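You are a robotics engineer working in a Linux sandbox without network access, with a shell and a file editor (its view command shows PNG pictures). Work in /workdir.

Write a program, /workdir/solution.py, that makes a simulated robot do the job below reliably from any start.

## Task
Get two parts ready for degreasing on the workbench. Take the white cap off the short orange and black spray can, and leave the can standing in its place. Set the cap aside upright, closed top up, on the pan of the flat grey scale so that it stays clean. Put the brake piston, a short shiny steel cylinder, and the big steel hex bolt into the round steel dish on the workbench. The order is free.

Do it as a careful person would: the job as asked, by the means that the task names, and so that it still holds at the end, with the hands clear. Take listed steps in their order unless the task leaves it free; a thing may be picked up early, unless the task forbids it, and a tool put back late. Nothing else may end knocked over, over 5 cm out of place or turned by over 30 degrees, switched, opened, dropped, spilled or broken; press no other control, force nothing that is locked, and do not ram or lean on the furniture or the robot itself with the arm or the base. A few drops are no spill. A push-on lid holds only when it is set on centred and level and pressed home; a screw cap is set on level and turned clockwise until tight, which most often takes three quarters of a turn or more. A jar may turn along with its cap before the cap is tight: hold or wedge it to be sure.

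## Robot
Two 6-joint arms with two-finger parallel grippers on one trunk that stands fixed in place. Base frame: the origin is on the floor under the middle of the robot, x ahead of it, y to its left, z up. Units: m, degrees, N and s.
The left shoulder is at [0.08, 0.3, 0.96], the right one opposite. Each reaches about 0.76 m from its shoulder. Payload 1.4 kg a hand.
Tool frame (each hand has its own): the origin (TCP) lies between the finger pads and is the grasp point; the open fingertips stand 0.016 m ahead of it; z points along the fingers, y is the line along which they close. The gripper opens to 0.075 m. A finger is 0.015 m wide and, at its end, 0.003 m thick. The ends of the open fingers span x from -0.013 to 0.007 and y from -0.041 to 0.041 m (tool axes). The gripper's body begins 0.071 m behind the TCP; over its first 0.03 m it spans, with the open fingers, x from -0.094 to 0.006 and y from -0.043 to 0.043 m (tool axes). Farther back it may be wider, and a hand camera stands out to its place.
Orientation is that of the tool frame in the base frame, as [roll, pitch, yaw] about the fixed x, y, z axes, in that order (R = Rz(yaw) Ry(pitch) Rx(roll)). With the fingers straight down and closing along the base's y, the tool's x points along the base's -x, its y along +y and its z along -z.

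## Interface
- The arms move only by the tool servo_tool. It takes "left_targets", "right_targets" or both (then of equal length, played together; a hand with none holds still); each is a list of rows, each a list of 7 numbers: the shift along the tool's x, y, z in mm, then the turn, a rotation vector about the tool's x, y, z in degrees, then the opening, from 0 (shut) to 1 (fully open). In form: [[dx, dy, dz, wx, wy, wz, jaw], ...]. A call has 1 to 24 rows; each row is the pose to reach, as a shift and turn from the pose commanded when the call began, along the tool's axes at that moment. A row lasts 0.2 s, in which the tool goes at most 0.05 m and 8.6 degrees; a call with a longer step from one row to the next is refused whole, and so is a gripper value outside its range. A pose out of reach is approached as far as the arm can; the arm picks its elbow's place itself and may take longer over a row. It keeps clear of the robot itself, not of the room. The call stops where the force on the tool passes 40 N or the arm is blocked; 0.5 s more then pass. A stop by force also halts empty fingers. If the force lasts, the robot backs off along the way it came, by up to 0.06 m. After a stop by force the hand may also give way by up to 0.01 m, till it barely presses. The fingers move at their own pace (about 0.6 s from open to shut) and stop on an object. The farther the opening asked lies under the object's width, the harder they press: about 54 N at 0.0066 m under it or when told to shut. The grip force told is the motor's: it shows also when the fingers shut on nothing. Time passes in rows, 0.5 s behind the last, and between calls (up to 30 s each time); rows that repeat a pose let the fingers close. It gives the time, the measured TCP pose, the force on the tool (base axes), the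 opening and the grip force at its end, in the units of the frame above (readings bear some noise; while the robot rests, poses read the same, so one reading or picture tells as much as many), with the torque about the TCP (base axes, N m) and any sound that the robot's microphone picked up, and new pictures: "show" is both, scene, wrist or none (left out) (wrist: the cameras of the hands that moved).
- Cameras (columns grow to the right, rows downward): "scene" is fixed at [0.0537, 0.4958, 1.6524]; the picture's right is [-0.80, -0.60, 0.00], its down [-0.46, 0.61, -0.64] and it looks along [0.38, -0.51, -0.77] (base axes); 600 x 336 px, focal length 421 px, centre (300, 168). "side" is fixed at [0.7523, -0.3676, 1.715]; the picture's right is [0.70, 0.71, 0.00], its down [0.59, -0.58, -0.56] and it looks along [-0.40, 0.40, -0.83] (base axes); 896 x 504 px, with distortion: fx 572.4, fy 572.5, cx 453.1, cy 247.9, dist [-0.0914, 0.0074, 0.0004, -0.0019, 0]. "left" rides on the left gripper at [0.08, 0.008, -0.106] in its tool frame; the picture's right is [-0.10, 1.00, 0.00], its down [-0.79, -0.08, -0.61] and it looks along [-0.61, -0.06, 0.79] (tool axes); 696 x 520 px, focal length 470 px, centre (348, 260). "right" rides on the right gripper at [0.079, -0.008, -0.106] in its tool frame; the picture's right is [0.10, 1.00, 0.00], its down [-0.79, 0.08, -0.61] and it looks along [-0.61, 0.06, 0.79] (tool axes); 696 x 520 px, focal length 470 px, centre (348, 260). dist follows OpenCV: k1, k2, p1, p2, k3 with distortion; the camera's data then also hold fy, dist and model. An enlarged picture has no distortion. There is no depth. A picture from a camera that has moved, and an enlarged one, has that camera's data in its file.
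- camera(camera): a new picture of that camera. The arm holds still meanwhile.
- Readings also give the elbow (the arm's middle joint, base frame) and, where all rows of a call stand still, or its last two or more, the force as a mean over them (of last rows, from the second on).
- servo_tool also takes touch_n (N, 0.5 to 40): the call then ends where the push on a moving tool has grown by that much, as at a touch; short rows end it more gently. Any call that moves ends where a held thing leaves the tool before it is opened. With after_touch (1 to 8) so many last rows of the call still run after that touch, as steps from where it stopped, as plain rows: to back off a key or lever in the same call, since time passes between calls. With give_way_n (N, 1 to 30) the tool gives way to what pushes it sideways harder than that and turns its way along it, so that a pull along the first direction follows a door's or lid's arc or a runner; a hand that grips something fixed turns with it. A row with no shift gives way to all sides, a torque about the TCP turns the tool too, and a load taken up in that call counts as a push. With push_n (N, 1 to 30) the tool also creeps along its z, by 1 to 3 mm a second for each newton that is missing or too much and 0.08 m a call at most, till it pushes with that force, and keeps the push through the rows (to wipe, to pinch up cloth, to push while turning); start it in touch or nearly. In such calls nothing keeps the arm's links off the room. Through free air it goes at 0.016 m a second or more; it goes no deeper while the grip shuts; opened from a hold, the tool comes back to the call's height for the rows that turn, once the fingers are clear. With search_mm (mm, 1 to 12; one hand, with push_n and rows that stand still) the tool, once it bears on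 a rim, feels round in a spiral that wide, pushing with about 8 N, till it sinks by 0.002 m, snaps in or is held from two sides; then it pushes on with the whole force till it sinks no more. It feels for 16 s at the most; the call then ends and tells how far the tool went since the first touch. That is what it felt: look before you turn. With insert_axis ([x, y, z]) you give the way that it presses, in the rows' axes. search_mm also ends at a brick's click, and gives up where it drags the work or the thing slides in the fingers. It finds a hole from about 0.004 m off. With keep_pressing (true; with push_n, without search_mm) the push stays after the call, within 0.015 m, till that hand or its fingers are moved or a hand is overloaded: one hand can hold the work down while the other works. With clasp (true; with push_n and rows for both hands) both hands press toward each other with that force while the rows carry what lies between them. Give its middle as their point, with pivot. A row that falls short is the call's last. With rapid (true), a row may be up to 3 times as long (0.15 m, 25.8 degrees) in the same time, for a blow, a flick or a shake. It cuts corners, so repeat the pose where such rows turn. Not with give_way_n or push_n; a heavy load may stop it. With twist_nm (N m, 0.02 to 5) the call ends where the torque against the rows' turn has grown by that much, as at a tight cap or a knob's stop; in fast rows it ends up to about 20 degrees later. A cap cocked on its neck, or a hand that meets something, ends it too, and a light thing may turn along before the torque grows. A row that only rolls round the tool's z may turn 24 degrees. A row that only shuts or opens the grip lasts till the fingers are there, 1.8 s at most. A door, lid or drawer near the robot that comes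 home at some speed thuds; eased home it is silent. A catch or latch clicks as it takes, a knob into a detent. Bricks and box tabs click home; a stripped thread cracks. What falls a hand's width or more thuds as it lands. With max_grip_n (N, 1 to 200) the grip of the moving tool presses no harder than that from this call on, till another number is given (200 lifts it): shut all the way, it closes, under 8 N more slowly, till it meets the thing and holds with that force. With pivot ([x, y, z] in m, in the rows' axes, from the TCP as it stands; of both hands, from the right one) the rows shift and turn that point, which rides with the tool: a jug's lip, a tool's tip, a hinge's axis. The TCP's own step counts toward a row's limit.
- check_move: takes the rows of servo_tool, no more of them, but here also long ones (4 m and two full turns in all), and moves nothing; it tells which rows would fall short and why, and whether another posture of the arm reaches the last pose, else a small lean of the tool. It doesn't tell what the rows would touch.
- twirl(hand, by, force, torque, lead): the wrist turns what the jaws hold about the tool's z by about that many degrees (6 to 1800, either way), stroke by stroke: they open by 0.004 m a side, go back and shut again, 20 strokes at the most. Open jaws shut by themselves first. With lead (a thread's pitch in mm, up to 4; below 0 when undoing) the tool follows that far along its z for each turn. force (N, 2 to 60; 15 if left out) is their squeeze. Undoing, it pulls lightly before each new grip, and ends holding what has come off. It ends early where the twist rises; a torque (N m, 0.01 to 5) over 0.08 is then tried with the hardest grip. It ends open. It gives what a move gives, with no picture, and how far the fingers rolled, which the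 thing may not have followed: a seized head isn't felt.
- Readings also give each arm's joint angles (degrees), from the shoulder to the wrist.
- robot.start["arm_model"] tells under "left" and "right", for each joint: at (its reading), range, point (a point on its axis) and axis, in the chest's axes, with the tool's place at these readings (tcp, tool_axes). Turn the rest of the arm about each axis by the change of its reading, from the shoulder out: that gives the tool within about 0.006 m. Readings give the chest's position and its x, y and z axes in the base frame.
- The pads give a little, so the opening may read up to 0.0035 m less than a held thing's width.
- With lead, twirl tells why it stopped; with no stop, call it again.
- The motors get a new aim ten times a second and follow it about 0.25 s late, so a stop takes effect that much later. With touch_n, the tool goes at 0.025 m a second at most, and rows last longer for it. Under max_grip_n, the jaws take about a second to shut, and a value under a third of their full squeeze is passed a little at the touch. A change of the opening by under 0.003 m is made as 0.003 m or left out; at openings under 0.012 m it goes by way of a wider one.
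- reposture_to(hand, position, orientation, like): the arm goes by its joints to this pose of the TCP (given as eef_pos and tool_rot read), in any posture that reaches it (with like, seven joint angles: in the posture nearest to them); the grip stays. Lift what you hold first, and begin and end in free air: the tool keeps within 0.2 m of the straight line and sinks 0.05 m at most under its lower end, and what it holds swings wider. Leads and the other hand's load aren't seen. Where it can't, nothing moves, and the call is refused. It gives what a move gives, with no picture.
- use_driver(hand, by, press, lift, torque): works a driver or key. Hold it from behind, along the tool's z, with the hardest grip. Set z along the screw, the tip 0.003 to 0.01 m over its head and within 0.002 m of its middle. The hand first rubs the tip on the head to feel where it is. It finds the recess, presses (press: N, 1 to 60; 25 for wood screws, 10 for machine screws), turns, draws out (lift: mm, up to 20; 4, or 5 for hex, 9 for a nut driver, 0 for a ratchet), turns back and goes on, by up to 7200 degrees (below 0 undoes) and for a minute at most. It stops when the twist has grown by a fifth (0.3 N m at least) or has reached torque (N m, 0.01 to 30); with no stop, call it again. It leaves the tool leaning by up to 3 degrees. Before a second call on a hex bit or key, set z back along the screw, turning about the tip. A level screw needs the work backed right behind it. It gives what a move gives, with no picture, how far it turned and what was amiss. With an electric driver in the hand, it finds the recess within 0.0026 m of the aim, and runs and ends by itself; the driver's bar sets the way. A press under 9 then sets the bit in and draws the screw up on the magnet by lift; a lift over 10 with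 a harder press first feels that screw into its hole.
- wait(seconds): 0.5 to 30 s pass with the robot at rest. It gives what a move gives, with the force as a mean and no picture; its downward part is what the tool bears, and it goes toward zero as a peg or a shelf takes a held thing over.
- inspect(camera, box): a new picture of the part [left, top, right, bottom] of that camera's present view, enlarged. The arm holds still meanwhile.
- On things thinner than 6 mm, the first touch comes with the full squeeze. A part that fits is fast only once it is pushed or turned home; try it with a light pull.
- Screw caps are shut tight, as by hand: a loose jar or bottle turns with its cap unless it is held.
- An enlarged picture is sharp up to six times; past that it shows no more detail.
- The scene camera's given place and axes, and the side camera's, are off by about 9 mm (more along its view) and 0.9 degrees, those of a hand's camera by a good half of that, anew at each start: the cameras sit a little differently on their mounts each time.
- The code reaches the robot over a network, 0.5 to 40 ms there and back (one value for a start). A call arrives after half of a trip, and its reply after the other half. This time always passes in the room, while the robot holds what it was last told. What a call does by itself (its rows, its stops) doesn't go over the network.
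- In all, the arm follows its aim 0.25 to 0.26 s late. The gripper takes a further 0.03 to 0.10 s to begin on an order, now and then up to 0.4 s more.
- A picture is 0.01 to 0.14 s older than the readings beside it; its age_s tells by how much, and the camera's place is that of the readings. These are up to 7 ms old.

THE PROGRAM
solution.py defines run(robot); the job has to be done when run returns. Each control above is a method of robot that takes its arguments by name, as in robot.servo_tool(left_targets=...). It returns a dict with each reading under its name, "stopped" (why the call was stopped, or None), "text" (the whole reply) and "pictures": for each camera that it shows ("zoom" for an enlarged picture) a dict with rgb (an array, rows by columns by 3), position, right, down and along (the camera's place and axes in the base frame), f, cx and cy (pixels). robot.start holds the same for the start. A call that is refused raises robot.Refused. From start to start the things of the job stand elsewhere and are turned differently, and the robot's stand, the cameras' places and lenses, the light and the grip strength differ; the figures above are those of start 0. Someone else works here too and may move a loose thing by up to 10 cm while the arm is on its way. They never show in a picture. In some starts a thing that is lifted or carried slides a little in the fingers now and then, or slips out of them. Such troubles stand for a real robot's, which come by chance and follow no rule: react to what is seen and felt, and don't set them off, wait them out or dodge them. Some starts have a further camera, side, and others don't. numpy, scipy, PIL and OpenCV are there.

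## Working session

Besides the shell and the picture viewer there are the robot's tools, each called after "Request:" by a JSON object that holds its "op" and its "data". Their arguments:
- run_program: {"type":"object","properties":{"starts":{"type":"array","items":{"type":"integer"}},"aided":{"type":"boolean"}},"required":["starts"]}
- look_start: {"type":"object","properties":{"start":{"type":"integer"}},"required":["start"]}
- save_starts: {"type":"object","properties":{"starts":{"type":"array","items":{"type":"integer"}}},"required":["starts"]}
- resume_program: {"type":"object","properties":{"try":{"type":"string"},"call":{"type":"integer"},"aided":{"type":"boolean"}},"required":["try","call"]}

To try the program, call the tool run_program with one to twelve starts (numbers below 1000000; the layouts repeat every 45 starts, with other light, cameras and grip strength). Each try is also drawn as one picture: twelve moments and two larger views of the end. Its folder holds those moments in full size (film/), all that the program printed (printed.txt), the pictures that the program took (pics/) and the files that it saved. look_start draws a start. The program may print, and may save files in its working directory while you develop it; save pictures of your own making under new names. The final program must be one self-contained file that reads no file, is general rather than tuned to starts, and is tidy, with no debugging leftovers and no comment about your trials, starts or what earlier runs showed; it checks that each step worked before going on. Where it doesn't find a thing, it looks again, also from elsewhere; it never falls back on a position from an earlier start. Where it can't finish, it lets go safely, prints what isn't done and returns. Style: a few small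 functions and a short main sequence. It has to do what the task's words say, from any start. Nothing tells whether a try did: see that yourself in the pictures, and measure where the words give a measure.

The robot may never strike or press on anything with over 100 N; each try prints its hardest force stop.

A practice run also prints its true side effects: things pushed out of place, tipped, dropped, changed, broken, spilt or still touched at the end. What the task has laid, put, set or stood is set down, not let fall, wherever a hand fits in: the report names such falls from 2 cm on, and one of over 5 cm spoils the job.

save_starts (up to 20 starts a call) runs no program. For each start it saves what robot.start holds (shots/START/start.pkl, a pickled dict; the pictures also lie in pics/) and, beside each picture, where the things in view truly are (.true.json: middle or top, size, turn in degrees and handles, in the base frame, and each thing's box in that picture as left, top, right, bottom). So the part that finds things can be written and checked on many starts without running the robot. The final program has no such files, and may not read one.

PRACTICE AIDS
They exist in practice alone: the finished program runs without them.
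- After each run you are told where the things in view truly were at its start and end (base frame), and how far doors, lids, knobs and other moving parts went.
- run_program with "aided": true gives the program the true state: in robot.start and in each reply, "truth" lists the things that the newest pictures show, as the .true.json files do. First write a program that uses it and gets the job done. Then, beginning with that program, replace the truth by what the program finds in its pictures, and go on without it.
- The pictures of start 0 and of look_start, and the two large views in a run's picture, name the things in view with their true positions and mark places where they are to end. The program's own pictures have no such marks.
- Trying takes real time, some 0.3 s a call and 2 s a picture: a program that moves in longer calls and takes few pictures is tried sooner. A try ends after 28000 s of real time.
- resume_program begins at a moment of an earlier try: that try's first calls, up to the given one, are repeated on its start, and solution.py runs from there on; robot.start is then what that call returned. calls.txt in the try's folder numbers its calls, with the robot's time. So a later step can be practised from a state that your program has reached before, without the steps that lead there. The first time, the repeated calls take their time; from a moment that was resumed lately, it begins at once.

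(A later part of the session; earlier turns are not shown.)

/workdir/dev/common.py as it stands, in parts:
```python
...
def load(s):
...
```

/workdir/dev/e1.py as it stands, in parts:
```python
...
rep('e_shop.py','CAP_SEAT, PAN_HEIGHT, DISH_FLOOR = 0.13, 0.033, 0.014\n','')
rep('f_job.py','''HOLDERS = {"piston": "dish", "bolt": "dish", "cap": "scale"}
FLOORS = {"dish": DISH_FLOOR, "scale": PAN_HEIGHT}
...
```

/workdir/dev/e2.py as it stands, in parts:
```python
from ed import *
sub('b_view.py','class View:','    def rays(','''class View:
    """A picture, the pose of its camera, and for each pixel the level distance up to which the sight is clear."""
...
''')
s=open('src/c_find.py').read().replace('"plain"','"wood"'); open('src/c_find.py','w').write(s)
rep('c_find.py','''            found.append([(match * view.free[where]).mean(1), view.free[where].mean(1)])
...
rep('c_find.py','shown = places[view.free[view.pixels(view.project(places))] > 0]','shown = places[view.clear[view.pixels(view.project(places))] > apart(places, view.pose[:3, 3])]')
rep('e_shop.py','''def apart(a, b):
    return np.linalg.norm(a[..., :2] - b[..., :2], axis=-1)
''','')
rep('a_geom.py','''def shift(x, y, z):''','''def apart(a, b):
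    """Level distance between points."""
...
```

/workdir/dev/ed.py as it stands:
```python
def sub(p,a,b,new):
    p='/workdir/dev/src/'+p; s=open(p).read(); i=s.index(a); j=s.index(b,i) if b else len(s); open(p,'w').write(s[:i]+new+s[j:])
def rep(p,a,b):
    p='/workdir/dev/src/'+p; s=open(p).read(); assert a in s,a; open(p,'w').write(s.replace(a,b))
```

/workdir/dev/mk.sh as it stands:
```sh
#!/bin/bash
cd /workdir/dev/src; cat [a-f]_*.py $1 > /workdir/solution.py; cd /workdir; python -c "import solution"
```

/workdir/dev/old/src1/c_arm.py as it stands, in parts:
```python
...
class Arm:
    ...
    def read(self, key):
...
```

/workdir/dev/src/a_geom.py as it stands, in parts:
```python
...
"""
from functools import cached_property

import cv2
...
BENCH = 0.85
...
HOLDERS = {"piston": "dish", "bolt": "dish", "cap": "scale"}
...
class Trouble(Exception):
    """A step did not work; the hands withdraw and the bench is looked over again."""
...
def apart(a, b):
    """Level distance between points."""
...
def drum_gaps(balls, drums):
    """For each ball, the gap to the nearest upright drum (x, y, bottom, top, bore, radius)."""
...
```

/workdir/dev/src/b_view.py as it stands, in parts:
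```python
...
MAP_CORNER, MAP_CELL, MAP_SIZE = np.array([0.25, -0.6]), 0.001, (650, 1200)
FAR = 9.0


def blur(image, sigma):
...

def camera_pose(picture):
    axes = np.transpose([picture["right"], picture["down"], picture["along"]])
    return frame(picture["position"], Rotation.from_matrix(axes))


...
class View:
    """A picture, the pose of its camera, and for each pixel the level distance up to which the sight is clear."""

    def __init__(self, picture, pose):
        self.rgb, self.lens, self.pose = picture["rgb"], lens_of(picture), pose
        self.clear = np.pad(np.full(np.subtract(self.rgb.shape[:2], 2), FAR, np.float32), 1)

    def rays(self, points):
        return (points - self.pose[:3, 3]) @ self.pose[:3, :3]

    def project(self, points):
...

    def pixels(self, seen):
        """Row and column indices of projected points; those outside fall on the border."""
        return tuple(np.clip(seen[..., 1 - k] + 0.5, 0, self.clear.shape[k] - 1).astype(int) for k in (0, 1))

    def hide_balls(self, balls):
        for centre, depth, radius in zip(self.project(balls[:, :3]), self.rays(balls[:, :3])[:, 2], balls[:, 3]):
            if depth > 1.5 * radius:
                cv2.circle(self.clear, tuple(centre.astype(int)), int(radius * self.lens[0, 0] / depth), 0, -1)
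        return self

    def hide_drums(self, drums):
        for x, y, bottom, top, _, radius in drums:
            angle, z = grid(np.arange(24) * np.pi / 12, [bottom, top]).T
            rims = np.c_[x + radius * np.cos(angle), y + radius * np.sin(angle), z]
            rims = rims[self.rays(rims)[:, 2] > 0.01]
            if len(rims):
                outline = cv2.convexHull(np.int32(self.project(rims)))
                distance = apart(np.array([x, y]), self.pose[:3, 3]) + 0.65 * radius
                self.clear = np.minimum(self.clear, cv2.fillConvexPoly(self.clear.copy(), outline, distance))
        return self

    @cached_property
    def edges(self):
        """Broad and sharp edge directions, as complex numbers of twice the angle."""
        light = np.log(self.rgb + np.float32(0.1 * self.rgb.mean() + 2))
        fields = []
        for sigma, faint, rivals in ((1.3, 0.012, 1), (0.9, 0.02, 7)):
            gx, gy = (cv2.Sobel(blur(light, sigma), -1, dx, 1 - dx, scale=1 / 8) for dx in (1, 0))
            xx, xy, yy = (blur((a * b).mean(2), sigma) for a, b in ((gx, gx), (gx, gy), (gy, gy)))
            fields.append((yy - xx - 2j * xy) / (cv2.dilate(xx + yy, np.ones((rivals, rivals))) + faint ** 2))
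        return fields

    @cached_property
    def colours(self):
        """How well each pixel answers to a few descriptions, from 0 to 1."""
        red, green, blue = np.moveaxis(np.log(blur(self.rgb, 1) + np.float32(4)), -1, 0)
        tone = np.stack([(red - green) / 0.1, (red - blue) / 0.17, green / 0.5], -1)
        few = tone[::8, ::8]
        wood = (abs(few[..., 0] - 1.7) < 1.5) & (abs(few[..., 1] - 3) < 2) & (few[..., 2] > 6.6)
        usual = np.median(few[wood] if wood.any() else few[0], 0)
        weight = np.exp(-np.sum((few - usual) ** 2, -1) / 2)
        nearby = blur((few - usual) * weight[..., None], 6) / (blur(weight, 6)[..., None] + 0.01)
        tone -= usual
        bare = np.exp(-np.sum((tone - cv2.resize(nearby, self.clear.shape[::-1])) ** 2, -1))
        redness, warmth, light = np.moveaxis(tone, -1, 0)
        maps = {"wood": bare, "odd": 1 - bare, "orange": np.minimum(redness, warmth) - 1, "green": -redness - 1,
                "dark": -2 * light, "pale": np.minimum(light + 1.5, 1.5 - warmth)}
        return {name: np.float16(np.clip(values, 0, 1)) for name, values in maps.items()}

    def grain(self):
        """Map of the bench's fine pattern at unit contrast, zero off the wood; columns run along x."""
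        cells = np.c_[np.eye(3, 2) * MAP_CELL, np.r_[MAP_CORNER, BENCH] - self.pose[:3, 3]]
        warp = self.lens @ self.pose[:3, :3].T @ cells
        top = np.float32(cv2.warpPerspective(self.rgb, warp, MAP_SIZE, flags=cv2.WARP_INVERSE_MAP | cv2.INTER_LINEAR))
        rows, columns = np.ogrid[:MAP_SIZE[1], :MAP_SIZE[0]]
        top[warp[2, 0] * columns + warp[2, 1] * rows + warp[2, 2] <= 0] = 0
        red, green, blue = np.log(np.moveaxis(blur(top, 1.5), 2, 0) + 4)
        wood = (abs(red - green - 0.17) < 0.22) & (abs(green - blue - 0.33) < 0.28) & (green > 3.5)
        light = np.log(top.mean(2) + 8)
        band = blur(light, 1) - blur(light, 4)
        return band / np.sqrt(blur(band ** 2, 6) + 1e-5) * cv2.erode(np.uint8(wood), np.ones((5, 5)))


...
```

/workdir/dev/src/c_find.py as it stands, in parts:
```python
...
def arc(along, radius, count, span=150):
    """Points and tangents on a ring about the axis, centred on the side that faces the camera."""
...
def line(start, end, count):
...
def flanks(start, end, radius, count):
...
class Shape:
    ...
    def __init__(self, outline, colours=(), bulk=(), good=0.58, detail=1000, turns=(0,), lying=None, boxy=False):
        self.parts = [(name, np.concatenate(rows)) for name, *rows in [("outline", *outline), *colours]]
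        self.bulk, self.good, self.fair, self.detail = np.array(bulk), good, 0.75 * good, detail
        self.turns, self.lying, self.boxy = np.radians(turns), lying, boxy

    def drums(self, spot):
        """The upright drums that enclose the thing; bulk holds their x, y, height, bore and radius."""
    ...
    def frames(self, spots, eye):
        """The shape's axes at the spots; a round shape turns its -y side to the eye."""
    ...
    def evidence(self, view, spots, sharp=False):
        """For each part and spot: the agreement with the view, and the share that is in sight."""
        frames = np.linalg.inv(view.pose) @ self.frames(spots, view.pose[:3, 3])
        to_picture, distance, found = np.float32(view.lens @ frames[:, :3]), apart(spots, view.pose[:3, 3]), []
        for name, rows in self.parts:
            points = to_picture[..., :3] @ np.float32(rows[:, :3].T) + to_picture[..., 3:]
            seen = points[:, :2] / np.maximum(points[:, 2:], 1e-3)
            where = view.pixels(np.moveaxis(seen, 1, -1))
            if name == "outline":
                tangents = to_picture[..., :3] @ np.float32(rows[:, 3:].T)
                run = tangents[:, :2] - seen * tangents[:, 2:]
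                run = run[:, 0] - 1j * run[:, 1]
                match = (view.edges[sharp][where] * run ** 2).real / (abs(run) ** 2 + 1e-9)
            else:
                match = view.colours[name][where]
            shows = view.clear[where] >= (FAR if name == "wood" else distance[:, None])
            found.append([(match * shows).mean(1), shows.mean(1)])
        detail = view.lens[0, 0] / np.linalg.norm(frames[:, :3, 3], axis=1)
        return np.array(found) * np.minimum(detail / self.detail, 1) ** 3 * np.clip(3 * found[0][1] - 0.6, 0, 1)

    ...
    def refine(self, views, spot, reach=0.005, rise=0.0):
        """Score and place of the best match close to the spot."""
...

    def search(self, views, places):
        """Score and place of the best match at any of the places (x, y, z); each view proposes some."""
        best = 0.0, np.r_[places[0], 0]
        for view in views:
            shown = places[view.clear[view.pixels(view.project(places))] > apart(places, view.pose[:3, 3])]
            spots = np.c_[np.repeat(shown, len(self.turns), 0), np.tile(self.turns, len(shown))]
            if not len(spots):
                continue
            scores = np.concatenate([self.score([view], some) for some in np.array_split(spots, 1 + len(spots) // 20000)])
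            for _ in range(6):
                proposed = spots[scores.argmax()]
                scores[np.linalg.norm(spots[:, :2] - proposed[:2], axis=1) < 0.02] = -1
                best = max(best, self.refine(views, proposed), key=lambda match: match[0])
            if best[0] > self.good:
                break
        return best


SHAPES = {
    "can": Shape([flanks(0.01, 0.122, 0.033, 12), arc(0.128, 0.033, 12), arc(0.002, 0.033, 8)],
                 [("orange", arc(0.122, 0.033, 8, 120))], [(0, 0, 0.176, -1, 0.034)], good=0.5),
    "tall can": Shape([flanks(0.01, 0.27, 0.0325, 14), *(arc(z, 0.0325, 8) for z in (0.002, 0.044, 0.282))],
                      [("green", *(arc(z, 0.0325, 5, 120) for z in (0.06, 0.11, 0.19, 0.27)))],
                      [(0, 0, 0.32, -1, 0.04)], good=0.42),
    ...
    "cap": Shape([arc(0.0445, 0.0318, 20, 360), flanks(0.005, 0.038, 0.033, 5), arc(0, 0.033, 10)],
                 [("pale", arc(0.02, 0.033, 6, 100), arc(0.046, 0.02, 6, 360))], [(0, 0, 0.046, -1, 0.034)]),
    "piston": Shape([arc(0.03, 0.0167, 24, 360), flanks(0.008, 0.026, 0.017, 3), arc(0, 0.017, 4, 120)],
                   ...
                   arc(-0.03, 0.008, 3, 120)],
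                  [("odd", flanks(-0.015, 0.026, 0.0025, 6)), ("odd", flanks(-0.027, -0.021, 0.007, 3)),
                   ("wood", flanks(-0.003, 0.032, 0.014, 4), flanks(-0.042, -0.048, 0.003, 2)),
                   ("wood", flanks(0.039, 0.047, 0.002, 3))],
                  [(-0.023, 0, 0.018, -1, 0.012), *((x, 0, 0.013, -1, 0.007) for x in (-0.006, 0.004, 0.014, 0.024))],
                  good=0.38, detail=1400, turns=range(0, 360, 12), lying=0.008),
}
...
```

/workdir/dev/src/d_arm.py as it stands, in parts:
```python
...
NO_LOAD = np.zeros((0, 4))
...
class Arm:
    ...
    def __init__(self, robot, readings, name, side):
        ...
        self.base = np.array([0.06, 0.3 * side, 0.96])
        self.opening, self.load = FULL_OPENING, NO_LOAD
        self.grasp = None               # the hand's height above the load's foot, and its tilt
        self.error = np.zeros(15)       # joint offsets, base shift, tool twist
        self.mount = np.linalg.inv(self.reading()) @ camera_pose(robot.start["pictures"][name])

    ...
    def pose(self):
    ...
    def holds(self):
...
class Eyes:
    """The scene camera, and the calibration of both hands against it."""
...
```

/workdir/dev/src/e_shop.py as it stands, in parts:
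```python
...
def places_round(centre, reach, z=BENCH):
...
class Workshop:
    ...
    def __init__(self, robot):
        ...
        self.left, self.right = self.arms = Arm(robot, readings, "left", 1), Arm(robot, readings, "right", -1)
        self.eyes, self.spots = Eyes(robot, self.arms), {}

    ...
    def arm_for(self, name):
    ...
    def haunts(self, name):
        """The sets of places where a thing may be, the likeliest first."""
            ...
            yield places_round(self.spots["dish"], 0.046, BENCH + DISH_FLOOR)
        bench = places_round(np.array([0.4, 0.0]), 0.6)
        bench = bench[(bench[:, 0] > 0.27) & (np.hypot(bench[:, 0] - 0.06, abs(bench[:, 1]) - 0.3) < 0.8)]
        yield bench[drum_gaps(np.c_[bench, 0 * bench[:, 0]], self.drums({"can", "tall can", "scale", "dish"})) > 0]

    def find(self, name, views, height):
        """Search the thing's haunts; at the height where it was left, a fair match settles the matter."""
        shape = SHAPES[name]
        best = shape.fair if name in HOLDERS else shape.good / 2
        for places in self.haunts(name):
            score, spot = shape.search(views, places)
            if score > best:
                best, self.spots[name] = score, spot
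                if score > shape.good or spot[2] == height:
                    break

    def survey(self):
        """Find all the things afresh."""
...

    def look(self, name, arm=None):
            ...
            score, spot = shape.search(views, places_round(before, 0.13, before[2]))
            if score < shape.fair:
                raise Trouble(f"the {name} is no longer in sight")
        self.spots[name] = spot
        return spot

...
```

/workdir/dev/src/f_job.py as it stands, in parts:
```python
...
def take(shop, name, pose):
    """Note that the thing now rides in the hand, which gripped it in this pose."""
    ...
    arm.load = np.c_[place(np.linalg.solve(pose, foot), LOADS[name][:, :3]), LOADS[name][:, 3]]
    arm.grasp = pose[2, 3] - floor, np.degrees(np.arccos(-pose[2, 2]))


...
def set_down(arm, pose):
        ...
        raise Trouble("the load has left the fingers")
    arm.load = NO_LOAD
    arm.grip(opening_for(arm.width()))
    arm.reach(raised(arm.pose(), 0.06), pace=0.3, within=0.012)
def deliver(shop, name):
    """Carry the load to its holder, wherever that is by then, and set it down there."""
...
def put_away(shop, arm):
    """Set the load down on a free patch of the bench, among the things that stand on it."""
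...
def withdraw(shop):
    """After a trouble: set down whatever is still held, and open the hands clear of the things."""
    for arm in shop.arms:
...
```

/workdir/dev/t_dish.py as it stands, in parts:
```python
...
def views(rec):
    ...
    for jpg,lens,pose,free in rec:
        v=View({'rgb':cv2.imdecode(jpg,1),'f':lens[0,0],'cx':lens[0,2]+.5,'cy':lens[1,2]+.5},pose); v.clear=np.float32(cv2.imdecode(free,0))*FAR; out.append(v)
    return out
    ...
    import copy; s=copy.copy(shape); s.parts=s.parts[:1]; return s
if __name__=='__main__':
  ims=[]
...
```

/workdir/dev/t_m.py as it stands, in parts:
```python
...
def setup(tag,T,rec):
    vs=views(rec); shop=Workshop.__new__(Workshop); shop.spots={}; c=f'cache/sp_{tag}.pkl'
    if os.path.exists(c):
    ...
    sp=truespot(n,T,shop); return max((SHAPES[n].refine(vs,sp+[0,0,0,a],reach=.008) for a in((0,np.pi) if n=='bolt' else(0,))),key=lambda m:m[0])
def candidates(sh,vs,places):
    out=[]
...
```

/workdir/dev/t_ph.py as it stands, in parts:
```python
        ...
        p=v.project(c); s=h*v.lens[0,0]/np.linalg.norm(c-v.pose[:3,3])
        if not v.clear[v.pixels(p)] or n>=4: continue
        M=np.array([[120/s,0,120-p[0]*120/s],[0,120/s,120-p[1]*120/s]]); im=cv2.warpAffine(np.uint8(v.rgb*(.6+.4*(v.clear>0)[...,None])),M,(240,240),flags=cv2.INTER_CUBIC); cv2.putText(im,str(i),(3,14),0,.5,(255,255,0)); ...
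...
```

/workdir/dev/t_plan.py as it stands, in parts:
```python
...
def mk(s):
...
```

```bash
cd /workdir/dev; cat > e3.py <<'EOF'
from ed import *
sub('c_find.py','''                  [("odd", flanks(-0.015''','''                  [(-0.023, 0, 0.018''','''                  [("odd", flanks(-0.015, 0.026, 0.0025, 6)), ("odd", flanks(-0.027, -0.021, 0.007, 3)),
                   *(("wood", line([x, 0, -0.003], [x, 0, 0.032], 4)) for x in (0.013, -0.013)),
                   ("wood", flanks(-0.042, -0.048, 0.003, 2), flanks(-0.03, -0.015, 0.021, 2)),
                   ("wood", flanks(0.039, 0.047, 0.002, 3))],
''')
rep('c_find.py','good=0.38, detail=1400, turns=range(0, 360, 12), lying=0.008','good=0.36, detail=1400, turns=range(0, 360, 12), lying=0.0065')
rep('c_find.py','''arc(0.046, 0.02, 6, 360))], [(0, 0, 0.046, -1, 0.034)]),''','''arc(0.046, 0.02, 6, 360))], [(0, 0, 0.046, -1, 0.034)],
                 good=0.5),''')
rep('e_shop.py','self.eyes, self.spots = Eyes(robot, self.arms), {}','self.eyes, self.spots, self.missed = Eyes(robot, self.arms), {}, {}')
sub('e_shop.py','''        bench = places_round(np.array([0.4, 0.0]), 0.6)''','    def survey(','''        bench = places_round(np.array([0.4, 0.0]), 0.6)
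        reach = np.min([apart(bench, arm.base) for arm in ([self.arm_for(name)] if name in HOLDERS else self.arms)], 0)
        bench = bench[(bench[:, 0] > 0.27) & (reach < 0.8) & (apart(bench, self.missed.pop(name, np.zeros(2))) > 0.02)]
        yield bench[drum_gaps(np.c_[bench, 0 * bench[:, 0]], self.drums({"can", "tall can", "scale", "dish"})) > 0]

    def find(self, name, views, height):
        """Search the thing's haunts; on the bench, or at the height where it was left, a fair match will do."""
        shape = SHAPES[name]
        for places in self.haunts(name):
            score, spot = shape.search(views, places)
            if score > (shape.good / 2 if name not in HOLDERS else shape.fair if spot[2] in (BENCH, height) else shape.good):
                self.spots[name] = spot
                return

''')
rep('e_shop.py','''            if score < shape.fair:
                raise Trouble(f"the {name} is no longer in sight")
''','''            if score < shape.fair and name not in HOLDERS:
                return before
            if score < shape.fair:
                self.missed[name] = before
                raise Trouble(f"the {name} is no longer in sight")
''')
rep('d_arm.py','''        self.grasp = None               # the hand's height above the load's foot, and its tilt
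''','''        self.cargo = None               # the load's name
        self.grasp = None               # the hand's height above the load's foot, and its tilt
''')
rep('f_job.py','''    arm.grasp = pose[2, 3] - floor, np.degrees(np.arccos(-pose[2, 2]))''','''    arm.cargo, arm.grasp = name, (pose[2, 3] - floor, np.degrees(np.arccos(-pose[2, 2])))''')
sub('f_job.py','''    """After a trouble: set down''','''        arm.load = NO_LOAD
        if arm.pose''','''    """Set down whatever is still held, if possible where it belongs, and open the hands clear of the things."""
    for arm in shop.arms:
        if len(arm.load) and arm.holds():
            with suppress(Trouble):
                deliver(shop, arm.cargo)
        if len(arm.load) and arm.holds():
            put_away(shop, arm)
''')
rep('a_geom.py','from functools import cached_property\n','from contextlib import suppress\nfrom functools import cached_property\n')
EOF
python e3.py; ./mk.sh z_dev.py; cat > t_mem2.py <<'EOF'
from t_dish import *
import resource,tracemalloc
print(resource.getrusage(0).ru_maxrss//1024)
V=pickle.load(open('../runs/030_start14/views.pkl','rb'))[0]; vs=views(V[3]); shop=mk(14); shop=shop[0] if isinstance(shop,tuple) else shop; shop.spots={}
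print(resource.getrusage(0).ru_maxrss//1024)
for n in SHAPES:
    t=time.process_time(); shop.find(n,vs,None)
    for v in vs: v.hide_drums(shop.drums({n}))
    print(n,shop.spots.get(n),'%.1fs'%(time.process_time()-t),resource.getrusage(0).ru_maxrss//1024)
for v in vs: v.edges,v.colours
print(resource.getrusage(0).ru_maxrss//1024,vs[0].edges[0].dtype,vs[0].rgb.shape)
EOF
python t_mem2.py
```

```text
89
141
can [ 0.43 -0.07  0.85  0.  ] 3.0s 389
tall can [0.61 0.22 0.85 0.  ] 2.6s 389
scale [0.46 0.2  0.85 0.  ] 3.9s 414
dish [ 0.41 -0.31  0.85  0.  ] 0.5s 414
cap [ 0.43 -0.07  0.98  0.  ] 0.2s 414
piston [0.4  0.02 0.85 0.  ] 1.6s 414
bolt [ 0.62 -0.27  0.85  6.11] 11.9s 430
430 complex64 (1008, 1800, 3)
```

```bash
cd /workdir/dev; cat > e4.py <<'EOF'
from ed import *
rep('b_view.py','FAR = 9.0\n','FAR = 255\n')
rep('b_view.py','''def camera_pose(picture):''','''def packed(values):
    """Values from -1 to 1 as bytes, to save memory."""
    return np.int8(127 * values)


def camera_pose(picture):''')
rep('b_view.py','''    """A picture, the pose of its camera, and for each pixel the level distance up to which the sight is clear."""''','''    """A picture, the pose of its camera, and how many centimetres, measured level, each pixel's sight is clear."""''')
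rep('b_view.py','FAR, np.float32), 1)','FAR, np.uint8), 1)')
sub('b_view.py','    def pixels(','    def hide_balls','''    def pixels(self, seen):
        """Flat indices of projected points; those outside fall on the border."""
        row, column = (np.clip(seen[..., 1 - k] + 0.5, 0, self.clear.shape[k] - 1).astype(int) for k in (0, 1))
        return row * self.clear.shape[1] + column

    def distance(self, points):
        return 100 * apart(points, self.pose[:3, 3])

''')
rep('b_view.py','distance = apart(np.array([x, y]), self.pose[:3, 3]) + 0.65 * radius','distance = self.distance(np.array([x, y])) + 70 * radius')
sub('b_view.py','    @cached_property\n    def edges','    def grain','''    @cached_property
    def edges(self):
        """Broad and sharp edge directions, each as the cosine and sine of twice the angle."""
        glow, fields = np.float32(0.1 * self.rgb.mean() + 2), []
        for sigma, faint, rivals in ((1.3, 0.012, 1), (0.9, 0.02, 7)):
            xx = xy = yy = 0
            for channel in cv2.split(self.rgb):
                gx, gy = (cv2.Sobel(blur(np.log(channel + glow), sigma), -1, dx, 1 - dx, scale=1 / 8) for dx in (1, 0))
                xx, xy, yy = xx + gx * gx, xy + gx * gy, yy + gy * gy
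            strength = cv2.dilate(blur(xx + yy, sigma), np.ones((rivals, rivals))) + 3 * faint ** 2
            fields.append([packed(blur(part, sigma) / strength) for part in (yy - xx, -2 * xy)])
        return fields

    @cached_property
    def colours(self):
        """How well each pixel answers to a few descriptions; wood is like the bench top near it."""
        tone = cv2.transform(np.log(blur(self.rgb, 1) + np.float32(4)), np.array([[10, -10, 0], [6, 0, -6], [0, 2, 0]]))
        few = tone[::8, ::8].copy()
        woody = (abs(few[..., 0] - 1.7) < 1.5) & (abs(few[..., 1] - 3) < 2) & (few[..., 2] > 6.6)
        usual = np.median(few[woody] if woody.any() else few[0], 0)
        weight = np.exp(-np.sum((few - usual) ** 2, -1) / 2)
        nearby = blur((few - usual) * weight[..., None], 6) / (blur(weight, 6)[..., None] + 0.01)
        tone -= usual
        wood = np.exp(-sum((tone[..., k] - cv2.resize(nearby[..., k], self.clear.shape[::-1])) ** 2 for k in range(3)))
        redness, warmth, light = np.moveaxis(tone, -1, 0)
        maps = {"wood": wood, "odd": 1 - wood, "orange": np.minimum(redness, warmth) - 1, "green": -redness - 1,
                "dark": -2 * light, "pale": np.minimum(light + 1.5, 1.5 - warmth)}
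        return {name: packed(np.clip(values, 0, 1)) for name, values in maps.items()}

''')
sub('c_find.py','        to_picture, distance, found','        detail = ','''        to_picture, distance, found = np.float32(view.lens @ frames[:, :3]), view.distance(spots)[:, None], []
        for name, rows in self.parts:
            points = to_picture[..., :3] @ np.float32(rows[:, :3].T) + to_picture[..., 3:]
            seen = points[:, :2] / np.maximum(points[:, 2:], 1e-3)
            where = view.pixels(np.moveaxis(seen, 1, -1))
            if name == "outline":
                tangents = to_picture[..., :3] @ np.float32(rows[:, 3:].T)
                du, dv = np.moveaxis(tangents[:, :2] - seen * tangents[:, 2:], 1, 0)
                cos, sin = (field.take(where) for field in view.edges[sharp])
                match = (cos * (du * du - dv * dv) + sin * (2 * du * dv)) / (du * du + dv * dv + 1e-9)
            else:
                match = view.colours[name].take(where)
            shows = view.clear.take(where) >= (FAR if name == "wood" else distance)
            found.append([(match * shows).mean(1) / 127, shows.mean(1)])
''')
sub('c_find.py','    def search(','SHAPES = {','''    def proposals(self, view, places):
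        """A few spots that match best in one view, well apart from each other."""
        places, found = places[view.clear.take(view.pixels(view.project(places))) > view.distance(places)], np.zeros((0, 5))
        for some in np.array_split(places, 1 + len(places) * len(self.turns) // 4000):
            spots = np.c_[np.repeat(some, len(self.turns), 0), np.tile(self.turns, len(some))]
            found = np.r_[found, np.c_[spots, self.score([view], spots)]]
            found = found[np.argsort(-found[:, 4])[:2000]]
        for _ in range(6):
            if len(found):
                yield found[0, :4]
                found = found[apart(found, found[0]) > 0.02]

    def search(self, views, places):
        """Score and spot of the best match at any of the places (x, y, z)."""
        best = 0.0, np.r_[places[0], 0]
        for view in views:
            best = max([best, *(self.refine(views, spot) for spot in self.proposals(view, places))], key=itemgetter(0))
            if best[0] > self.good:
                break
        return best


''')
rep('a_geom.py','from functools import cached_property\n','from functools import cached_property\nfrom operator import itemgetter\n')
EOF
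python e4.py; ./mk.sh z_dev.py; sed -i 's/v.clear=np.float32(cv2.imdecode(free,0))\*FAR/v.clear=cv2.imdecode(free,0)*np.uint8(FAR)/' t_dish.py; sed -i 's/v.clear\[v.pixels(p)\]/v.clear.take(v.pixels(p))/' t_ph.py; sed -i 's/,vs\[0\].edges\[0\].dtype//' t_mem2.py; python t_mem2.py
python - <<'EOF'
import re
s=open('/workdir/dev/t_m.py').read(); i=s.index('def candidates'); j=s.index("if __name__")
s=s[:i]+"def candidates(sh,vs,places): return [sh.refine(vs,p) for v in vs for p in sh.proposals(v,places)]\n"+s[j:]
s=s.replace("shop.spots={}; c=","shop.spots={}; shop.missed={}; shop.left,shop.right=shop.arms=[type('A',(),{'base':np.array([.06,y,.96])}) for y in(.3,-.3)]; c=")
open('/workdir/dev/t_m.py','w').write(s)
EOF
(python t_m.py 0 > o1.txt 2>&1 & python t_m.py 1 > o2.txt 2>&1; wait); sort o1.txt o2.txt
```

```text
90
122
can [ 0.43 -0.07  0.85  0.  ] 1.7s 237
tall can [0.61 0.22 0.85 0.  ] 1.9s 237
scale [0.46 0.2  0.85 0.  ] 2.0s 237
dish [ 0.41 -0.31  0.85  0.  ] 0.4s 237
cap [ 0.43 -0.07  0.98  0.  ] 0.0s 237
piston [0.4  0.02 0.85 0.  ] 1.1s 237
bolt [ 0.62 -0.27  0.85  6.11] 9.5s 237
237 (1008, 1800, 3)
Still running in the background as job /tmp/bash_jobs.1000/0cc45e28e779 (pid 21904).
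```

```bash
cd /workdir/dev; sort o1.txt o2.txt | sed 's/_start/_/' | cut -c1-90
```

```text
026_10.0 | p 0.68 x9 ph 0.26 [0.71 0.14] | b 0.47 x6 ph 0.23 [ 0.77 -0.02]
026_10.1 | b 0.45 x5 ph 0.21 [ 0.77 -0.02]
026_11.0 | p 0.73 x10 ph 0.30 [0.6  0.15] | b 0.38 x8 ph 0.22 [ 0.41 -0.07]
026_17.0 | p 0.63 x10 ph 0.26 [0.28 0.34] | b 0.52 x4 ph 0.27 [0.72 0.12]
026_20.0 | p 0.67 x11 ph 0.26 [0.67 0.19] | b 0.43 x3 ph 0.24 [0.73 0.12]
026_20.1 | p 0.64 x10 ph 0.28 [ 0.78 -0.05] | b 0.45 x4 ph 0.18 [0.51 0.09]
026_20.2 | b 0.46 x3 ph 0.19 [ 0.56 -0.16]
026_20.3 | b 0.28 x7 ph 0.23 [ 0.56 -0.16]
026_23.0 | p 0.60 x9 ph 0.27 [0.53 0.1 ] | b 0.42 x8 ph 0.20 [0.59 0.09]
026_28.0 | p 0.81 x11 ph 0.28 [0.65 0.2 ] | b 0.51 x5 ph 0.22 [0.62 0.03]
026_28.1 | b 0.47 x8 ph 0.23 [0.73 0.14]
026_29.0 | p 0.71 x9 ph 0.25 [ 0.78 -0.17] | b 0.48 x9 ph 0.15 [0.5  0.23]
026_29.1 | p 0.60 x9 ph 0.25 [ 0.78 -0.17] | b 0.50 x8 ph 0.17 [0.72 0.14]
029_12.0 | p 0.68 x10 ph 0.26 [0.62 0.15] | b 0.55 x3 ph 0.22 [ 0.69 -0.02]
029_17.0 | p 0.64 x10 ph 0.27 [0.28 0.34] | b 0.52 x4 ph 0.20 [0.72 0.1 ]
029_20.0 | p 0.65 x11 ph 0.26 [ 0.78 -0.05] | b 0.47 x3 ph 0.24 [0.73 0.12]
029_23.0 | p 0.62 x9 ph 0.28 [0.53 0.1 ] | b 0.45 x8 ph 0.16 [ 0.65 -0.27]
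030_13.0 | p 0.76 x9 ph 0.26 [ 0.76 -0.15] | b 0.56 x7 ph 0.19 [0.32 0.25]
030_14.0 | p 0.80 x10 ph 0.28 [ 0.72 -0.38] | b 0.44 x2 ph 0.31 [ 0.43 -0.1 ]
030_14.1 | b 0.47 x4 ph 0.26 [ 0.43 -0.1 ]
030_15.0 | p 0.74 x11 ph 0.31 [ 0.84 -0.22] | b 0.48 x6 ph 0.22 [0.72 0.03]
030_16.0 | p 0.67 x8 ph 0.28 [ 0.8  -0.26] | b 0.53 x9 ph 0.19 [ 0.67 -0.04]
030_19.0 | p 0.71 x9 ph 0.28 [0.62 0.12] | b 0.49 x9 ph 0.19 [0.59 0.12]
030_19.1 | p 0.68 x8 ph 0.29 [0.61 0.1 ] | b 0.49 x8 ph 0.20 [0.52 0.02]
030_19.3 | p 0.71 x8 ph 0.30 [0.61 0.09]
030_22.0 | p 0.79 x7 ph 0.27 [0.66 0.15] | b 0.53 x6 ph 0.32 [ 0.29 -0.55]
030_22.1 | b 0.55 x2 ph 0.26 [ 0.29 -0.55]
030_24.0 | p 0.73 x10 ph 0.29 [0.59 0.19] | b 0.33 x4 ph 0.21 [ 0.32 -0.32]
030_26.0 | p 0.65 x5 ph 0.37 [0.66 0.14] | b 0.45 x5 ph 0.20 [0.44 0.01]
030_9.0 | p 0.71 x8 ph 0.31 [0.65 0.21] | b 0.39 x5 ph 0.21 [0.72 0.03]
318 MB
323 MB
```

```bash
cd /workdir/dev; python -c "
from ed import *
rep('c_find.py','if best[0] > self.good:','if best[0] > 1.15 * self.good:')"; ./mk.sh z_dev.py
```

```text
(no output)
```

Request:
{"op": "run_program", "data": {"starts": [14,19,9,18,21,25], "aided": true}}

```text
start 14: the program ran to its end; ended at 266 s after 198 calls; force stops 0; side effects: none; picture: runs/031_start14/film.png
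truly, at the start (base frame, m): small capped brake cleaner can middle [0.441, -0.065, 0.931], turned 22.0 degrees; lid middle [0.441, -0.065, 1.003], turned 22.0 degrees; scale pan top [0.47, 0.2, 0.883], turned -90.0 degrees; brake piston middle [0.408, 0.025, 0.865], turned -178.0 degrees; steel parts dish middle [0.424, -0.305, 0.871], turned 128.0 degrees; M10 hex bolt middle [0.631, -0.271, 0.858], turned -11.0 degrees; scale tare key middle [0.37, 0.147, 0.879], slid to -0.0 (shut 0.0, open 0.002); parts scale middle [0.445, 0.2, 0.866], turned -90.0 degrees; sponge middle [0.63, -0.355, 0.866]; wire brush middle [0.725, -0.26, 0.87], turned -90.0 degrees; brake cleaner can middle [0.62, 0.215, 0.996], turned -90.0 degrees; brake disc middle [0.67, -0.52, 0.852], turned -90.0 degrees; left workbench drawer middle [0.625, 0.239, 0.724], slid to 0.0 (shut 0.0, open 0.685); copper paste tin middle [0.625, 0.11, 0.863], turned -90.0 degrees; spanner middle [0.68, -0.03, 0.854], turned -90.0 degrees; float bowl middle [0.8, -0.328, 0.867], turned -80.0 degrees
truly, at the end (base frame, m): small capped brake cleaner can middle [0.435, -0.063, 0.931], turned 23.0 degrees; lid middle [0.469, 0.196, 0.906], turned 58.0 degrees; scale pan top [0.47, 0.2, 0.883], turned -90.0 degrees; brake piston middle [0.452, -0.295, 0.879], turned -121.0 degrees; steel parts dish middle [0.424, -0.305, 0.871], turned 128.0 degrees; M10 hex bolt middle [0.409, -0.313, 0.872], turned -65.0 degrees; scale tare key middle [0.37, 0.147, 0.879], slid to -0.0 (shut 0.0, open 0.002); parts scale middle [0.445, 0.2, 0.866], turned -90.0 degrees; brake cleaner can middle [0.62, 0.215, 0.996], turned -90.0 degrees; bench can spray button middle [0.62, 0.215, 1.153], slid to -0.0 (shut 0.0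, open 0.003); sponge middle [0.63, -0.355, 0.866]
truly, parts that move: scale tare key slides from 0 (shut) to 2 (open) mm: -0 at the start, -0 to -0 on the way, -0 at the end; left workbench drawer slides from 0 (shut) to 685 (open) mm: 0 at the start, 0 to 0 on the way, 0 at the end; bench can spray button slides from 0 (shut) to 3 (open) mm: -0 at the start, -0 to -0 on the way, -0 at the end; middle workbench drawer slides from 0 (shut) to 685 (open) mm: 0 at the start, 0 to 0 on the way, 0 at the end; bath timer dial turns from 0 (shut) to 90 (open) degrees: 0 at the start, 0 to 0 on the way, 0 at the end; bronze bush slides from 0 (shut) to 26 (open) mm: 0 at the start, 0 to 0 on the way, 0 at the end

start 19: the program ran to its end; ended at 258 s after 196 calls; force stops 0; side effects: none; picture: runs/031_start19/film.png
truly, at the start (base frame, m): small capped brake cleaner can middle [0.553, 0.008, 0.931], turned -38.0 degrees; lid middle [0.553, 0.008, 1.003], turned -38.0 degrees; scale pan top [0.47, 0.2, 0.883], turned -90.0 degrees; brake piston middle [0.426, 0.028, 0.865], turned -75.0 degrees; steel parts dish middle [0.415, -0.235, 0.871], turned 163.0 degrees; M10 hex bolt middle [0.57, -0.101, 0.858], turned 109.0 degrees; scale tare key middle [0.37, 0.147, 0.879], slid to -0.0 (shut 0.0, open 0.002); parts scale middle [0.445, 0.2, 0.866], turned -90.0 degrees; sponge middle [0.63, -0.355, 0.866]; wire brush middle [0.725, -0.26, 0.87], turned -90.0 degrees; brake cleaner can middle [0.62, 0.215, 0.996], turned -90.0 degrees; brake disc middle [0.67, -0.52, 0.852], turned -90.0 degrees; left workbench drawer middle [0.625, 0.239, 0.724], slid to 0.0 (shut 0.0, open 0.685); copper paste tin middle [0.625, 0.11, 0.863], turned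 -90.0 degrees; spanner middle [0.68, -0.03, 0.854], turned -90.0 degrees; float bowl middle [0.8, -0.328, 0.867], turned -80.0 degrees
truly, at the end (base frame, m): small capped brake cleaner can middle [0.553, 0.008, 0.931], turned -38.0 degrees; lid middle [0.466, 0.196, 0.906], turned -19.0 degrees; scale pan top [0.47, 0.2, 0.883], turned -90.0 degrees; brake piston middle [0.4, -0.259, 0.879], turned -79.0 degrees; steel parts dish middle [0.415, -0.235, 0.871], turned 163.0 degrees; M10 hex bolt middle [0.424, -0.215, 0.872], turned -22.0 degrees; scale tare key middle [0.37, 0.147, 0.879], slid to -0.0 (shut 0.0, open 0.002); parts scale middle [0.445, 0.2, 0.866], turned -90.0 degrees; brake cleaner can middle [0.62, 0.215, 0.996], turned -90.0 degrees; bench can spray button middle [0.62, 0.215, 1.153], slid to -0.0 (shut 0.0, open 0.003); sponge middle [0.63, -0.355, 0.866]
truly, parts that move: scale tare key slides from 0 (shut) to 2 (open) mm: -0 at the start, -0 to -0 on the way, -0 at the end; left workbench drawer slides from 0 (shut) to 685 (open) mm: 0 at the start, 0 to 0 on the way, 0 at the end; bench can spray button slides from 0 (shut) to 3 (open) mm: -0 at the start, -0 to -0 on the way, -0 at the end; middle workbench drawer slides from 0 (shut) to 685 (open) mm: 0 at the start, 0 to 0 on the way, 0 at the end; bronze bush slides from 0 (shut) to 26 (open) mm: 0 at the start, 0 to 0 on the way, 0 at the end

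start 9: the program ran to its end; ended at 240 s after 176 calls; force stops 0; side effects: none; picture: runs/031_start9/film.png
truly, at the start (base frame, m): small capped brake cleaner can middle [0.466, 0.049, 0.931], turned 80.0 degrees; lid middle [0.466, 0.049, 1.003], turned 80.0 degrees; scale pan top [0.52, 0.3, 0.883], turned -90.0 degrees; brake piston middle [0.578, -0.106, 0.865], turned -11.0 degrees; steel parts dish middle [0.454, -0.228, 0.871], turned -89.0 degrees; M10 hex bolt middle [0.538, -0.048, 0.858], turned 17.0 degrees; scale tare key middle [0.42, 0.247, 0.879], slid to -0.0 (shut 0.0, open 0.002); parts scale middle [0.495, 0.3, 0.866], turned -90.0 degrees; sponge middle [0.68, -0.255, 0.866]; brake cleaner can middle [0.67, 0.315, 0.996], turned -90.0 degrees; copper paste tin middle [0.675, 0.21, 0.863], turned -90.0 degrees; left workbench drawer middle [0.675, 0.339, 0.724], slid to 0.0 (shut 0.0, open 0.685); brake disc middle [0.72, -0.42, 0.852], turned -90.0 degrees; middle workbench drawer middle [0.675, -0.1, 0.724], slid to 0.0 (shut 0.0, open 0.685)
truly, at the end (base frame, m): small capped brake cleaner can middle [0.463, 0.051, 0.931], turned 81.0 degrees; lid middle [0.522, 0.293, 0.906], turned 107.0 degrees; scale pan top [0.52, 0.3, 0.883], turned -90.0 degrees; brake piston middle [0.468, -0.194, 0.879], turned 11.0 degrees; steel parts dish middle [0.454, -0.228, 0.871], turned -89.0 degrees; M10 hex bolt middle [0.452, -0.25, 0.872], turned -7.0 degrees; scale tare key middle [0.42, 0.247, 0.879], slid to -0.0 (shut 0.0, open 0.002); parts scale middle [0.495, 0.3, 0.866], turned -90.0 degrees; brake cleaner can middle [0.67, 0.315, 0.996], turned -90.0 degrees
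truly, parts that move: scale tare key slides from 0 (shut) to 2 (open) mm: -0 at the start, -0 to -0 on the way, -0 at the end; left workbench drawer slides from 0 (shut) to 685 (open) mm: 0 at the start, 0 to 0 on the way, 0 at the end; middle workbench drawer slides from 0 (shut) to 685 (open) mm: 0 at the start, 0 to 0 on the way, 0 at the end; bench can spray button slides from 0 (shut) to 3 (open) mm: -0 at the start, -0 to -0 on the way, -0 at the end; right workbench drawer slides from 0 (shut) to 685 (open) mm: 0 at the start, 0 to 0 on the way, 0 at the end; bronze bush slides from 0 (shut) to 26 (open) mm: 0 at the start, 0 to 0 on the way, 0 at the end

start 18: the program ran to its end; ended at 255 s after 189 calls; force stops 0; side effects: none; picture: runs/031_start18/film.png
truly, at the start (base frame, m): small capped brake cleaner can middle [0.471, 0.056, 0.931], turned 67.0 degrees; lid middle [0.471, 0.056, 1.003], turned 67.0 degrees; scale pan top [0.52, 0.3, 0.883], turned -90.0 degrees; brake piston middle [0.418, -0.056, 0.865], turned -100.0 degrees; steel parts dish middle [0.45, -0.241, 0.871], turned -39.0 degrees; M10 hex bolt middle [0.594, -0.09, 0.858], turned 165.0 degrees; scale tare key middle [0.42, 0.247, 0.879], slid to -0.0 (shut 0.0, open 0.002); parts scale middle [0.495, 0.3, 0.866], turned -90.0 degrees; sponge middle [0.68, -0.255, 0.866]; brake cleaner can middle [0.67, 0.315, 0.996], turned -90.0 degrees; copper paste tin middle [0.675, 0.21, 0.863], turned -90.0 degrees; left workbench drawer middle [0.675, 0.339, 0.724], slid to 0.0 (shut 0.0, open 0.685); brake disc middle [0.72, -0.42, 0.852], turned -90.0 degrees; middle workbench drawer middle [0.675, -0.1, 0.724], slid to 0.0 (shut 0.0, open 0.685)
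truly, at the end (base frame, m): small capped brake cleaner can middle [0.466, 0.057, 0.931], turned 68.0 degrees; lid middle [0.525, 0.298, 0.906], turned 88.0 degrees; scale pan top [0.52, 0.3, 0.883], turned -90.0 degrees; brake piston middle [0.424, -0.223, 0.879], turned 171.0 degrees; steel parts dish middle [0.45, -0.241, 0.871], turned -39.0 degrees; M10 hex bolt middle [0.471, -0.237, 0.872], turned -106.0 degrees; scale tare key middle [0.42, 0.247, 0.879], slid to -0.0 (shut 0.0, open 0.002); parts scale middle [0.495, 0.3, 0.866], turned -90.0 degrees
truly, parts that move: scale tare key slides from 0 (shut) to 2 (open) mm: -0 at the start, -0 to -0 on the way, -0 at the end; left workbench drawer slides from 0 (shut) to 685 (open) mm: 0 at the start, 0 to 0 on the way, 0 at the end; middle workbench drawer slides from 0 (shut) to 685 (open) mm: 0 at the start, 0 to 0 on the way, 0 at the end; bench can spray button slides from 0 (shut) to 3 (open) mm: -0 at the start, -0 to -0 on the way, -0 at the end; right workbench drawer slides from 0 (shut) to 685 (open) mm: 0 at the start, 0 to 0 on the way, 0 at the end; bronze bush slides from 0 (shut) to 26 (open) mm: 0 at the start, 0 to 0 on the way, 0 at the end

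start 21: the program ran to its end; ended at 343 s after 237 calls; force stops 0; side effects: none; picture: runs/031_start21/film.png
truly, at the start (base frame, m): small capped brake cleaner can middle [0.499, 0.047, 0.931], turned 86.0 degrees; lid middle [0.499, 0.047, 1.003], turned 86.0 degrees; scale pan top [0.47, 0.3, 0.883], turned -90.0 degrees; brake piston middle [0.4, -0.096, 0.865], turned 138.0 degrees; steel parts dish middle [0.412, -0.231, 0.871], turned 79.0 degrees; M10 hex bolt middle [0.611, -0.089, 0.858], turned -13.0 degrees; scale tare key middle [0.37, 0.247, 0.879], slid to -0.0 (shut 0.0, open 0.002); parts scale middle [0.445, 0.3, 0.866], turned -90.0 degrees; sponge middle [0.63, -0.255, 0.866]; brake disc middle [0.67, -0.42, 0.852], turned -90.0 degrees; brake cleaner can middle [0.62, 0.315, 0.996], turned -90.0 degrees; copper paste tin middle [0.625, 0.21, 0.863], turned -90.0 degrees; wire brush middle [0.725, -0.16, 0.87], turned -90.0 degrees; middle workbench drawer middle [0.625, -0.1, 0.724], slid to 0.0 (shut 0.0, open 0.685); left workbench drawer middle [0.625, 0.339, 0.724], slid to 0.0 (shut 0.0, open 0.685); measuring jug middle [0.63, -0.62, 0.922], turned -90.0 degrees
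truly, at the end (base frame, m): small capped brake cleaner can middle [0.498, 0.044, 0.931], turned 84.0 degrees; lid middle [0.466, 0.303, 0.906], turned 117.0 degrees; scale pan top [0.47, 0.3, 0.883], turned -90.0 degrees; brake piston middle [0.382, -0.237, 0.879], turned 106.0 degrees; steel parts dish middle [0.412, -0.231, 0.871], turned 79.0 degrees; M10 hex bolt middle [0.425, -0.218, 0.872], turned -64.0 degrees; scale tare key middle [0.37, 0.247, 0.879], slid to -0.0 (shut 0.0, open 0.002); parts scale middle [0.445, 0.3, 0.866], turned -90.0 degrees; brake cleaner can middle [0.62, 0.315, 0.996], turned -90.0 degrees; bench can spray button middle [0.62, 0.315, 1.153], slid to -0.0 (shut 0.0, open 0.003)
truly, parts that move: scale tare key slides from 0 (shut) to 2 (open) mm: -0 at the start, -0 to -0 on the way, -0 at the end; middle workbench drawer slides from 0 (shut) to 685 (open) mm: 0 at the start, 0 to 0 on the way, 0 at the end; left workbench drawer slides from 0 (shut) to 685 (open) mm: 0 at the start, 0 to 0 on the way, 0 at the end; bench can spray button slides from 0 (shut) to 3 (open) mm: -0 at the start, -0 to -0 on the way, -0 at the end; right workbench drawer slides from 0 (shut) to 685 (open) mm: 0 at the start, 0 to 0 on the way, 0 at the end; bath timer dial turns from 0 (shut) to 90 (open) degrees: 0 at the start, 0 to 0 on the way, 0 at the end
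Starting over: the fingers shut beside the bolt

start 25: the program ran to its end; ended at 245 s after 181 calls; force stops 0; side effects: none; picture: runs/031_start25/film.png
truly, at the start (base frame, m): small capped brake cleaner can middle [0.54, 0.056, 0.931], turned -109.0 degrees; lid middle [0.54, 0.056, 1.003], turned -109.0 degrees; scale pan top [0.47, 0.25, 0.883], turned -90.0 degrees; brake piston middle [0.357, 0.046, 0.865], turned -124.0 degrees; steel parts dish middle [0.457, -0.29, 0.871], turned -152.0 degrees; M10 hex bolt middle [0.5, -0.111, 0.858], turned 59.0 degrees; scale tare key middle [0.37, 0.197, 0.879], slid to -0.0 (shut 0.0, open 0.002); parts scale middle [0.445, 0.25, 0.866], turned -90.0 degrees; sponge middle [0.63, -0.305, 0.866]; brake cleaner can middle [0.62, 0.265, 0.996], turned -90.0 degrees; copper paste tin middle [0.625, 0.16, 0.863], turned -90.0 degrees; left workbench drawer middle [0.625, 0.289, 0.724], slid to 0.0 (shut 0.0, open 0.685); middle workbench drawer middle [0.625, -0.15, 0.724], slid to 0.0 (shut 0.0, open 0.685); brake disc middle [0.67, -0.47, 0.852], turned -90.0 degrees; bench can spray button middle [0.62, 0.265, 1.153], slid to -0.0 (shut 0.0, open 0.003); wire brush middle [0.725, -0.21, 0.87], turned -90.0 degrees
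truly, at the end (base frame, m): small capped brake cleaner can middle [0.536, 0.064, 0.931], turned -110.0 degrees; lid middle [0.467, 0.242, 0.906], turned -94.0 degrees; scale pan top [0.47, 0.25, 0.883], turned -90.0 degrees; brake piston middle [0.424, -0.297, 0.879], turned -172.0 degrees; steel parts dish middle [0.457, -0.29, 0.871], turned -152.0 degrees; M10 hex bolt middle [0.476, -0.293, 0.872], turned 48.0 degrees; scale tare key middle [0.37, 0.197, 0.879], slid to -0.0 (shut 0.0, open 0.002); parts scale middle [0.445, 0.25, 0.866], turned -90.0 degrees; brake cleaner can middle [0.62, 0.265, 0.996], turned -90.0 degrees; bench can spray button middle [0.62, 0.265, 1.153], slid to -0.0 (shut 0.0, open 0.003); sponge middle [0.63, -0.305, 0.866]
truly, parts that move: scale tare key slides from 0 (shut) to 2 (open) mm: -0 at the start, -0 to -0 on the way, -0 at the end; left workbench drawer slides from 0 (shut) to 685 (open) mm: 0 at the start, 0 to 0 on the way, 0 at the end; middle workbench drawer slides from 0 (shut) to 685 (open) mm: 0 at the start, 0 to 0 on the way, 0 at the end; bench can spray button slides from 0 (shut) to 3 (open) mm: -0 at the start, -0 to -0 on the way, -0 at the end; bronze bush slides from 0 (shut) to 26 (open) mm: 0 at the start, 0 to 0 on the way, 0 at the end
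```

```bash
cd /workdir/dev; python sm.py 031
```

```text
031_start14 
  S ca.66 ta.68 sc.78 di.84 caC.69 piD.40 pi.80 boD.20 bo.45 
  PISTON <pick 0.75> LOOK:pi.47 <pick 0.77> <pick 0.79> <deliver 1.01> 
  BOLT <pick 0.83> <deliver 0.96> 
  CAP <pull 0.79> <deliver 1.00> 
  S ca.67 ta.66 sc.67 di.83 caC.22 caP.85 piD.83 boD.42 cpu 92.3883 calls 198
031_start18 
  S ca.73 ta.69 sc.67 di.76 caC.63 piD.31 pi.69 boD.17 bo.53 
  PISTON <pick 0.91> <deliver 1.08> 
  BOLT <pick 0.82> <deliver 1.01> 
  CAP <pull 1.00> <deliver 1.00> 
  S ca.75 ta.62 sc.60 di.73 caC.14 caP.75 piD.77 boD.40 cpu 109.6154 calls 189
031_start19 
  S ca.58 ta.72 sc.81 di.80 caC.69 piD.42 pi.74 boD.24 bo.49 
  PISTON <pick 0.90> <deliver 1.04> 
  BOLT <pick 0.56> <deliver 1.02> 
  CAP <pull 0.73> <deliver 1.00> 
  S ca.55 ta.70 sc.67 di.80 caC.25 caP.78 piD.79 boD.41 cpu 77.9874 calls 196
031_start21 
  S ca.64 ta.68 sc.73 di.79 caC.65 piD.34 pi.67 boD.22 bo.46 
  PISTON <pick 0.95> <deliver 1.05> 
  BOLT <pick 0.80> L282 in fetch the fingers shut beside the bolt 
  S ca.67 ta.70 sc.71 di.80 caC.66 piD.83 boD.20 bo.38 
  BOLT <pick 0.54> <deliver 0.97> 
  CAP <pull 0.97> <deliver 0.99> 
  S ca.67 ta.65 sc.68 di.80 caC.22 caP.80 piD.86 boD.45 cpu 163.8967 calls 237
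031_start25 
  S ca.69 ta.65 sc.76 di.84 caC.66 piD.28 pi.80 boD.18 bo.52 
  PISTON <pick 0.93> <deliver 1.08> 
  BOLT <pick 0.91> <deliver 1.06> 
  CAP <pull 0.79> <deliver 0.99> 
  S ca.68 ta.64 sc.67 di.84 caC.23 caP.82 piD.84 boD.50 cpu 74.1436 calls 181
031_start9 
  S ca.69 ta.71 sc.79 di.81 caC.65 piD.26 pi.72 boD.20 bo.41 
  PISTON <pick 0.85> <deliver 1.07> 
  BOLT <pick 0.88> <deliver 1.00> 
  CAP <pull 1.00> <deliver 1.00> 
  S ca.70 ta.66 sc.66 di.82 caC.24 caP.82 piD.95 boD.42 cpu 120.5389 calls 176
```

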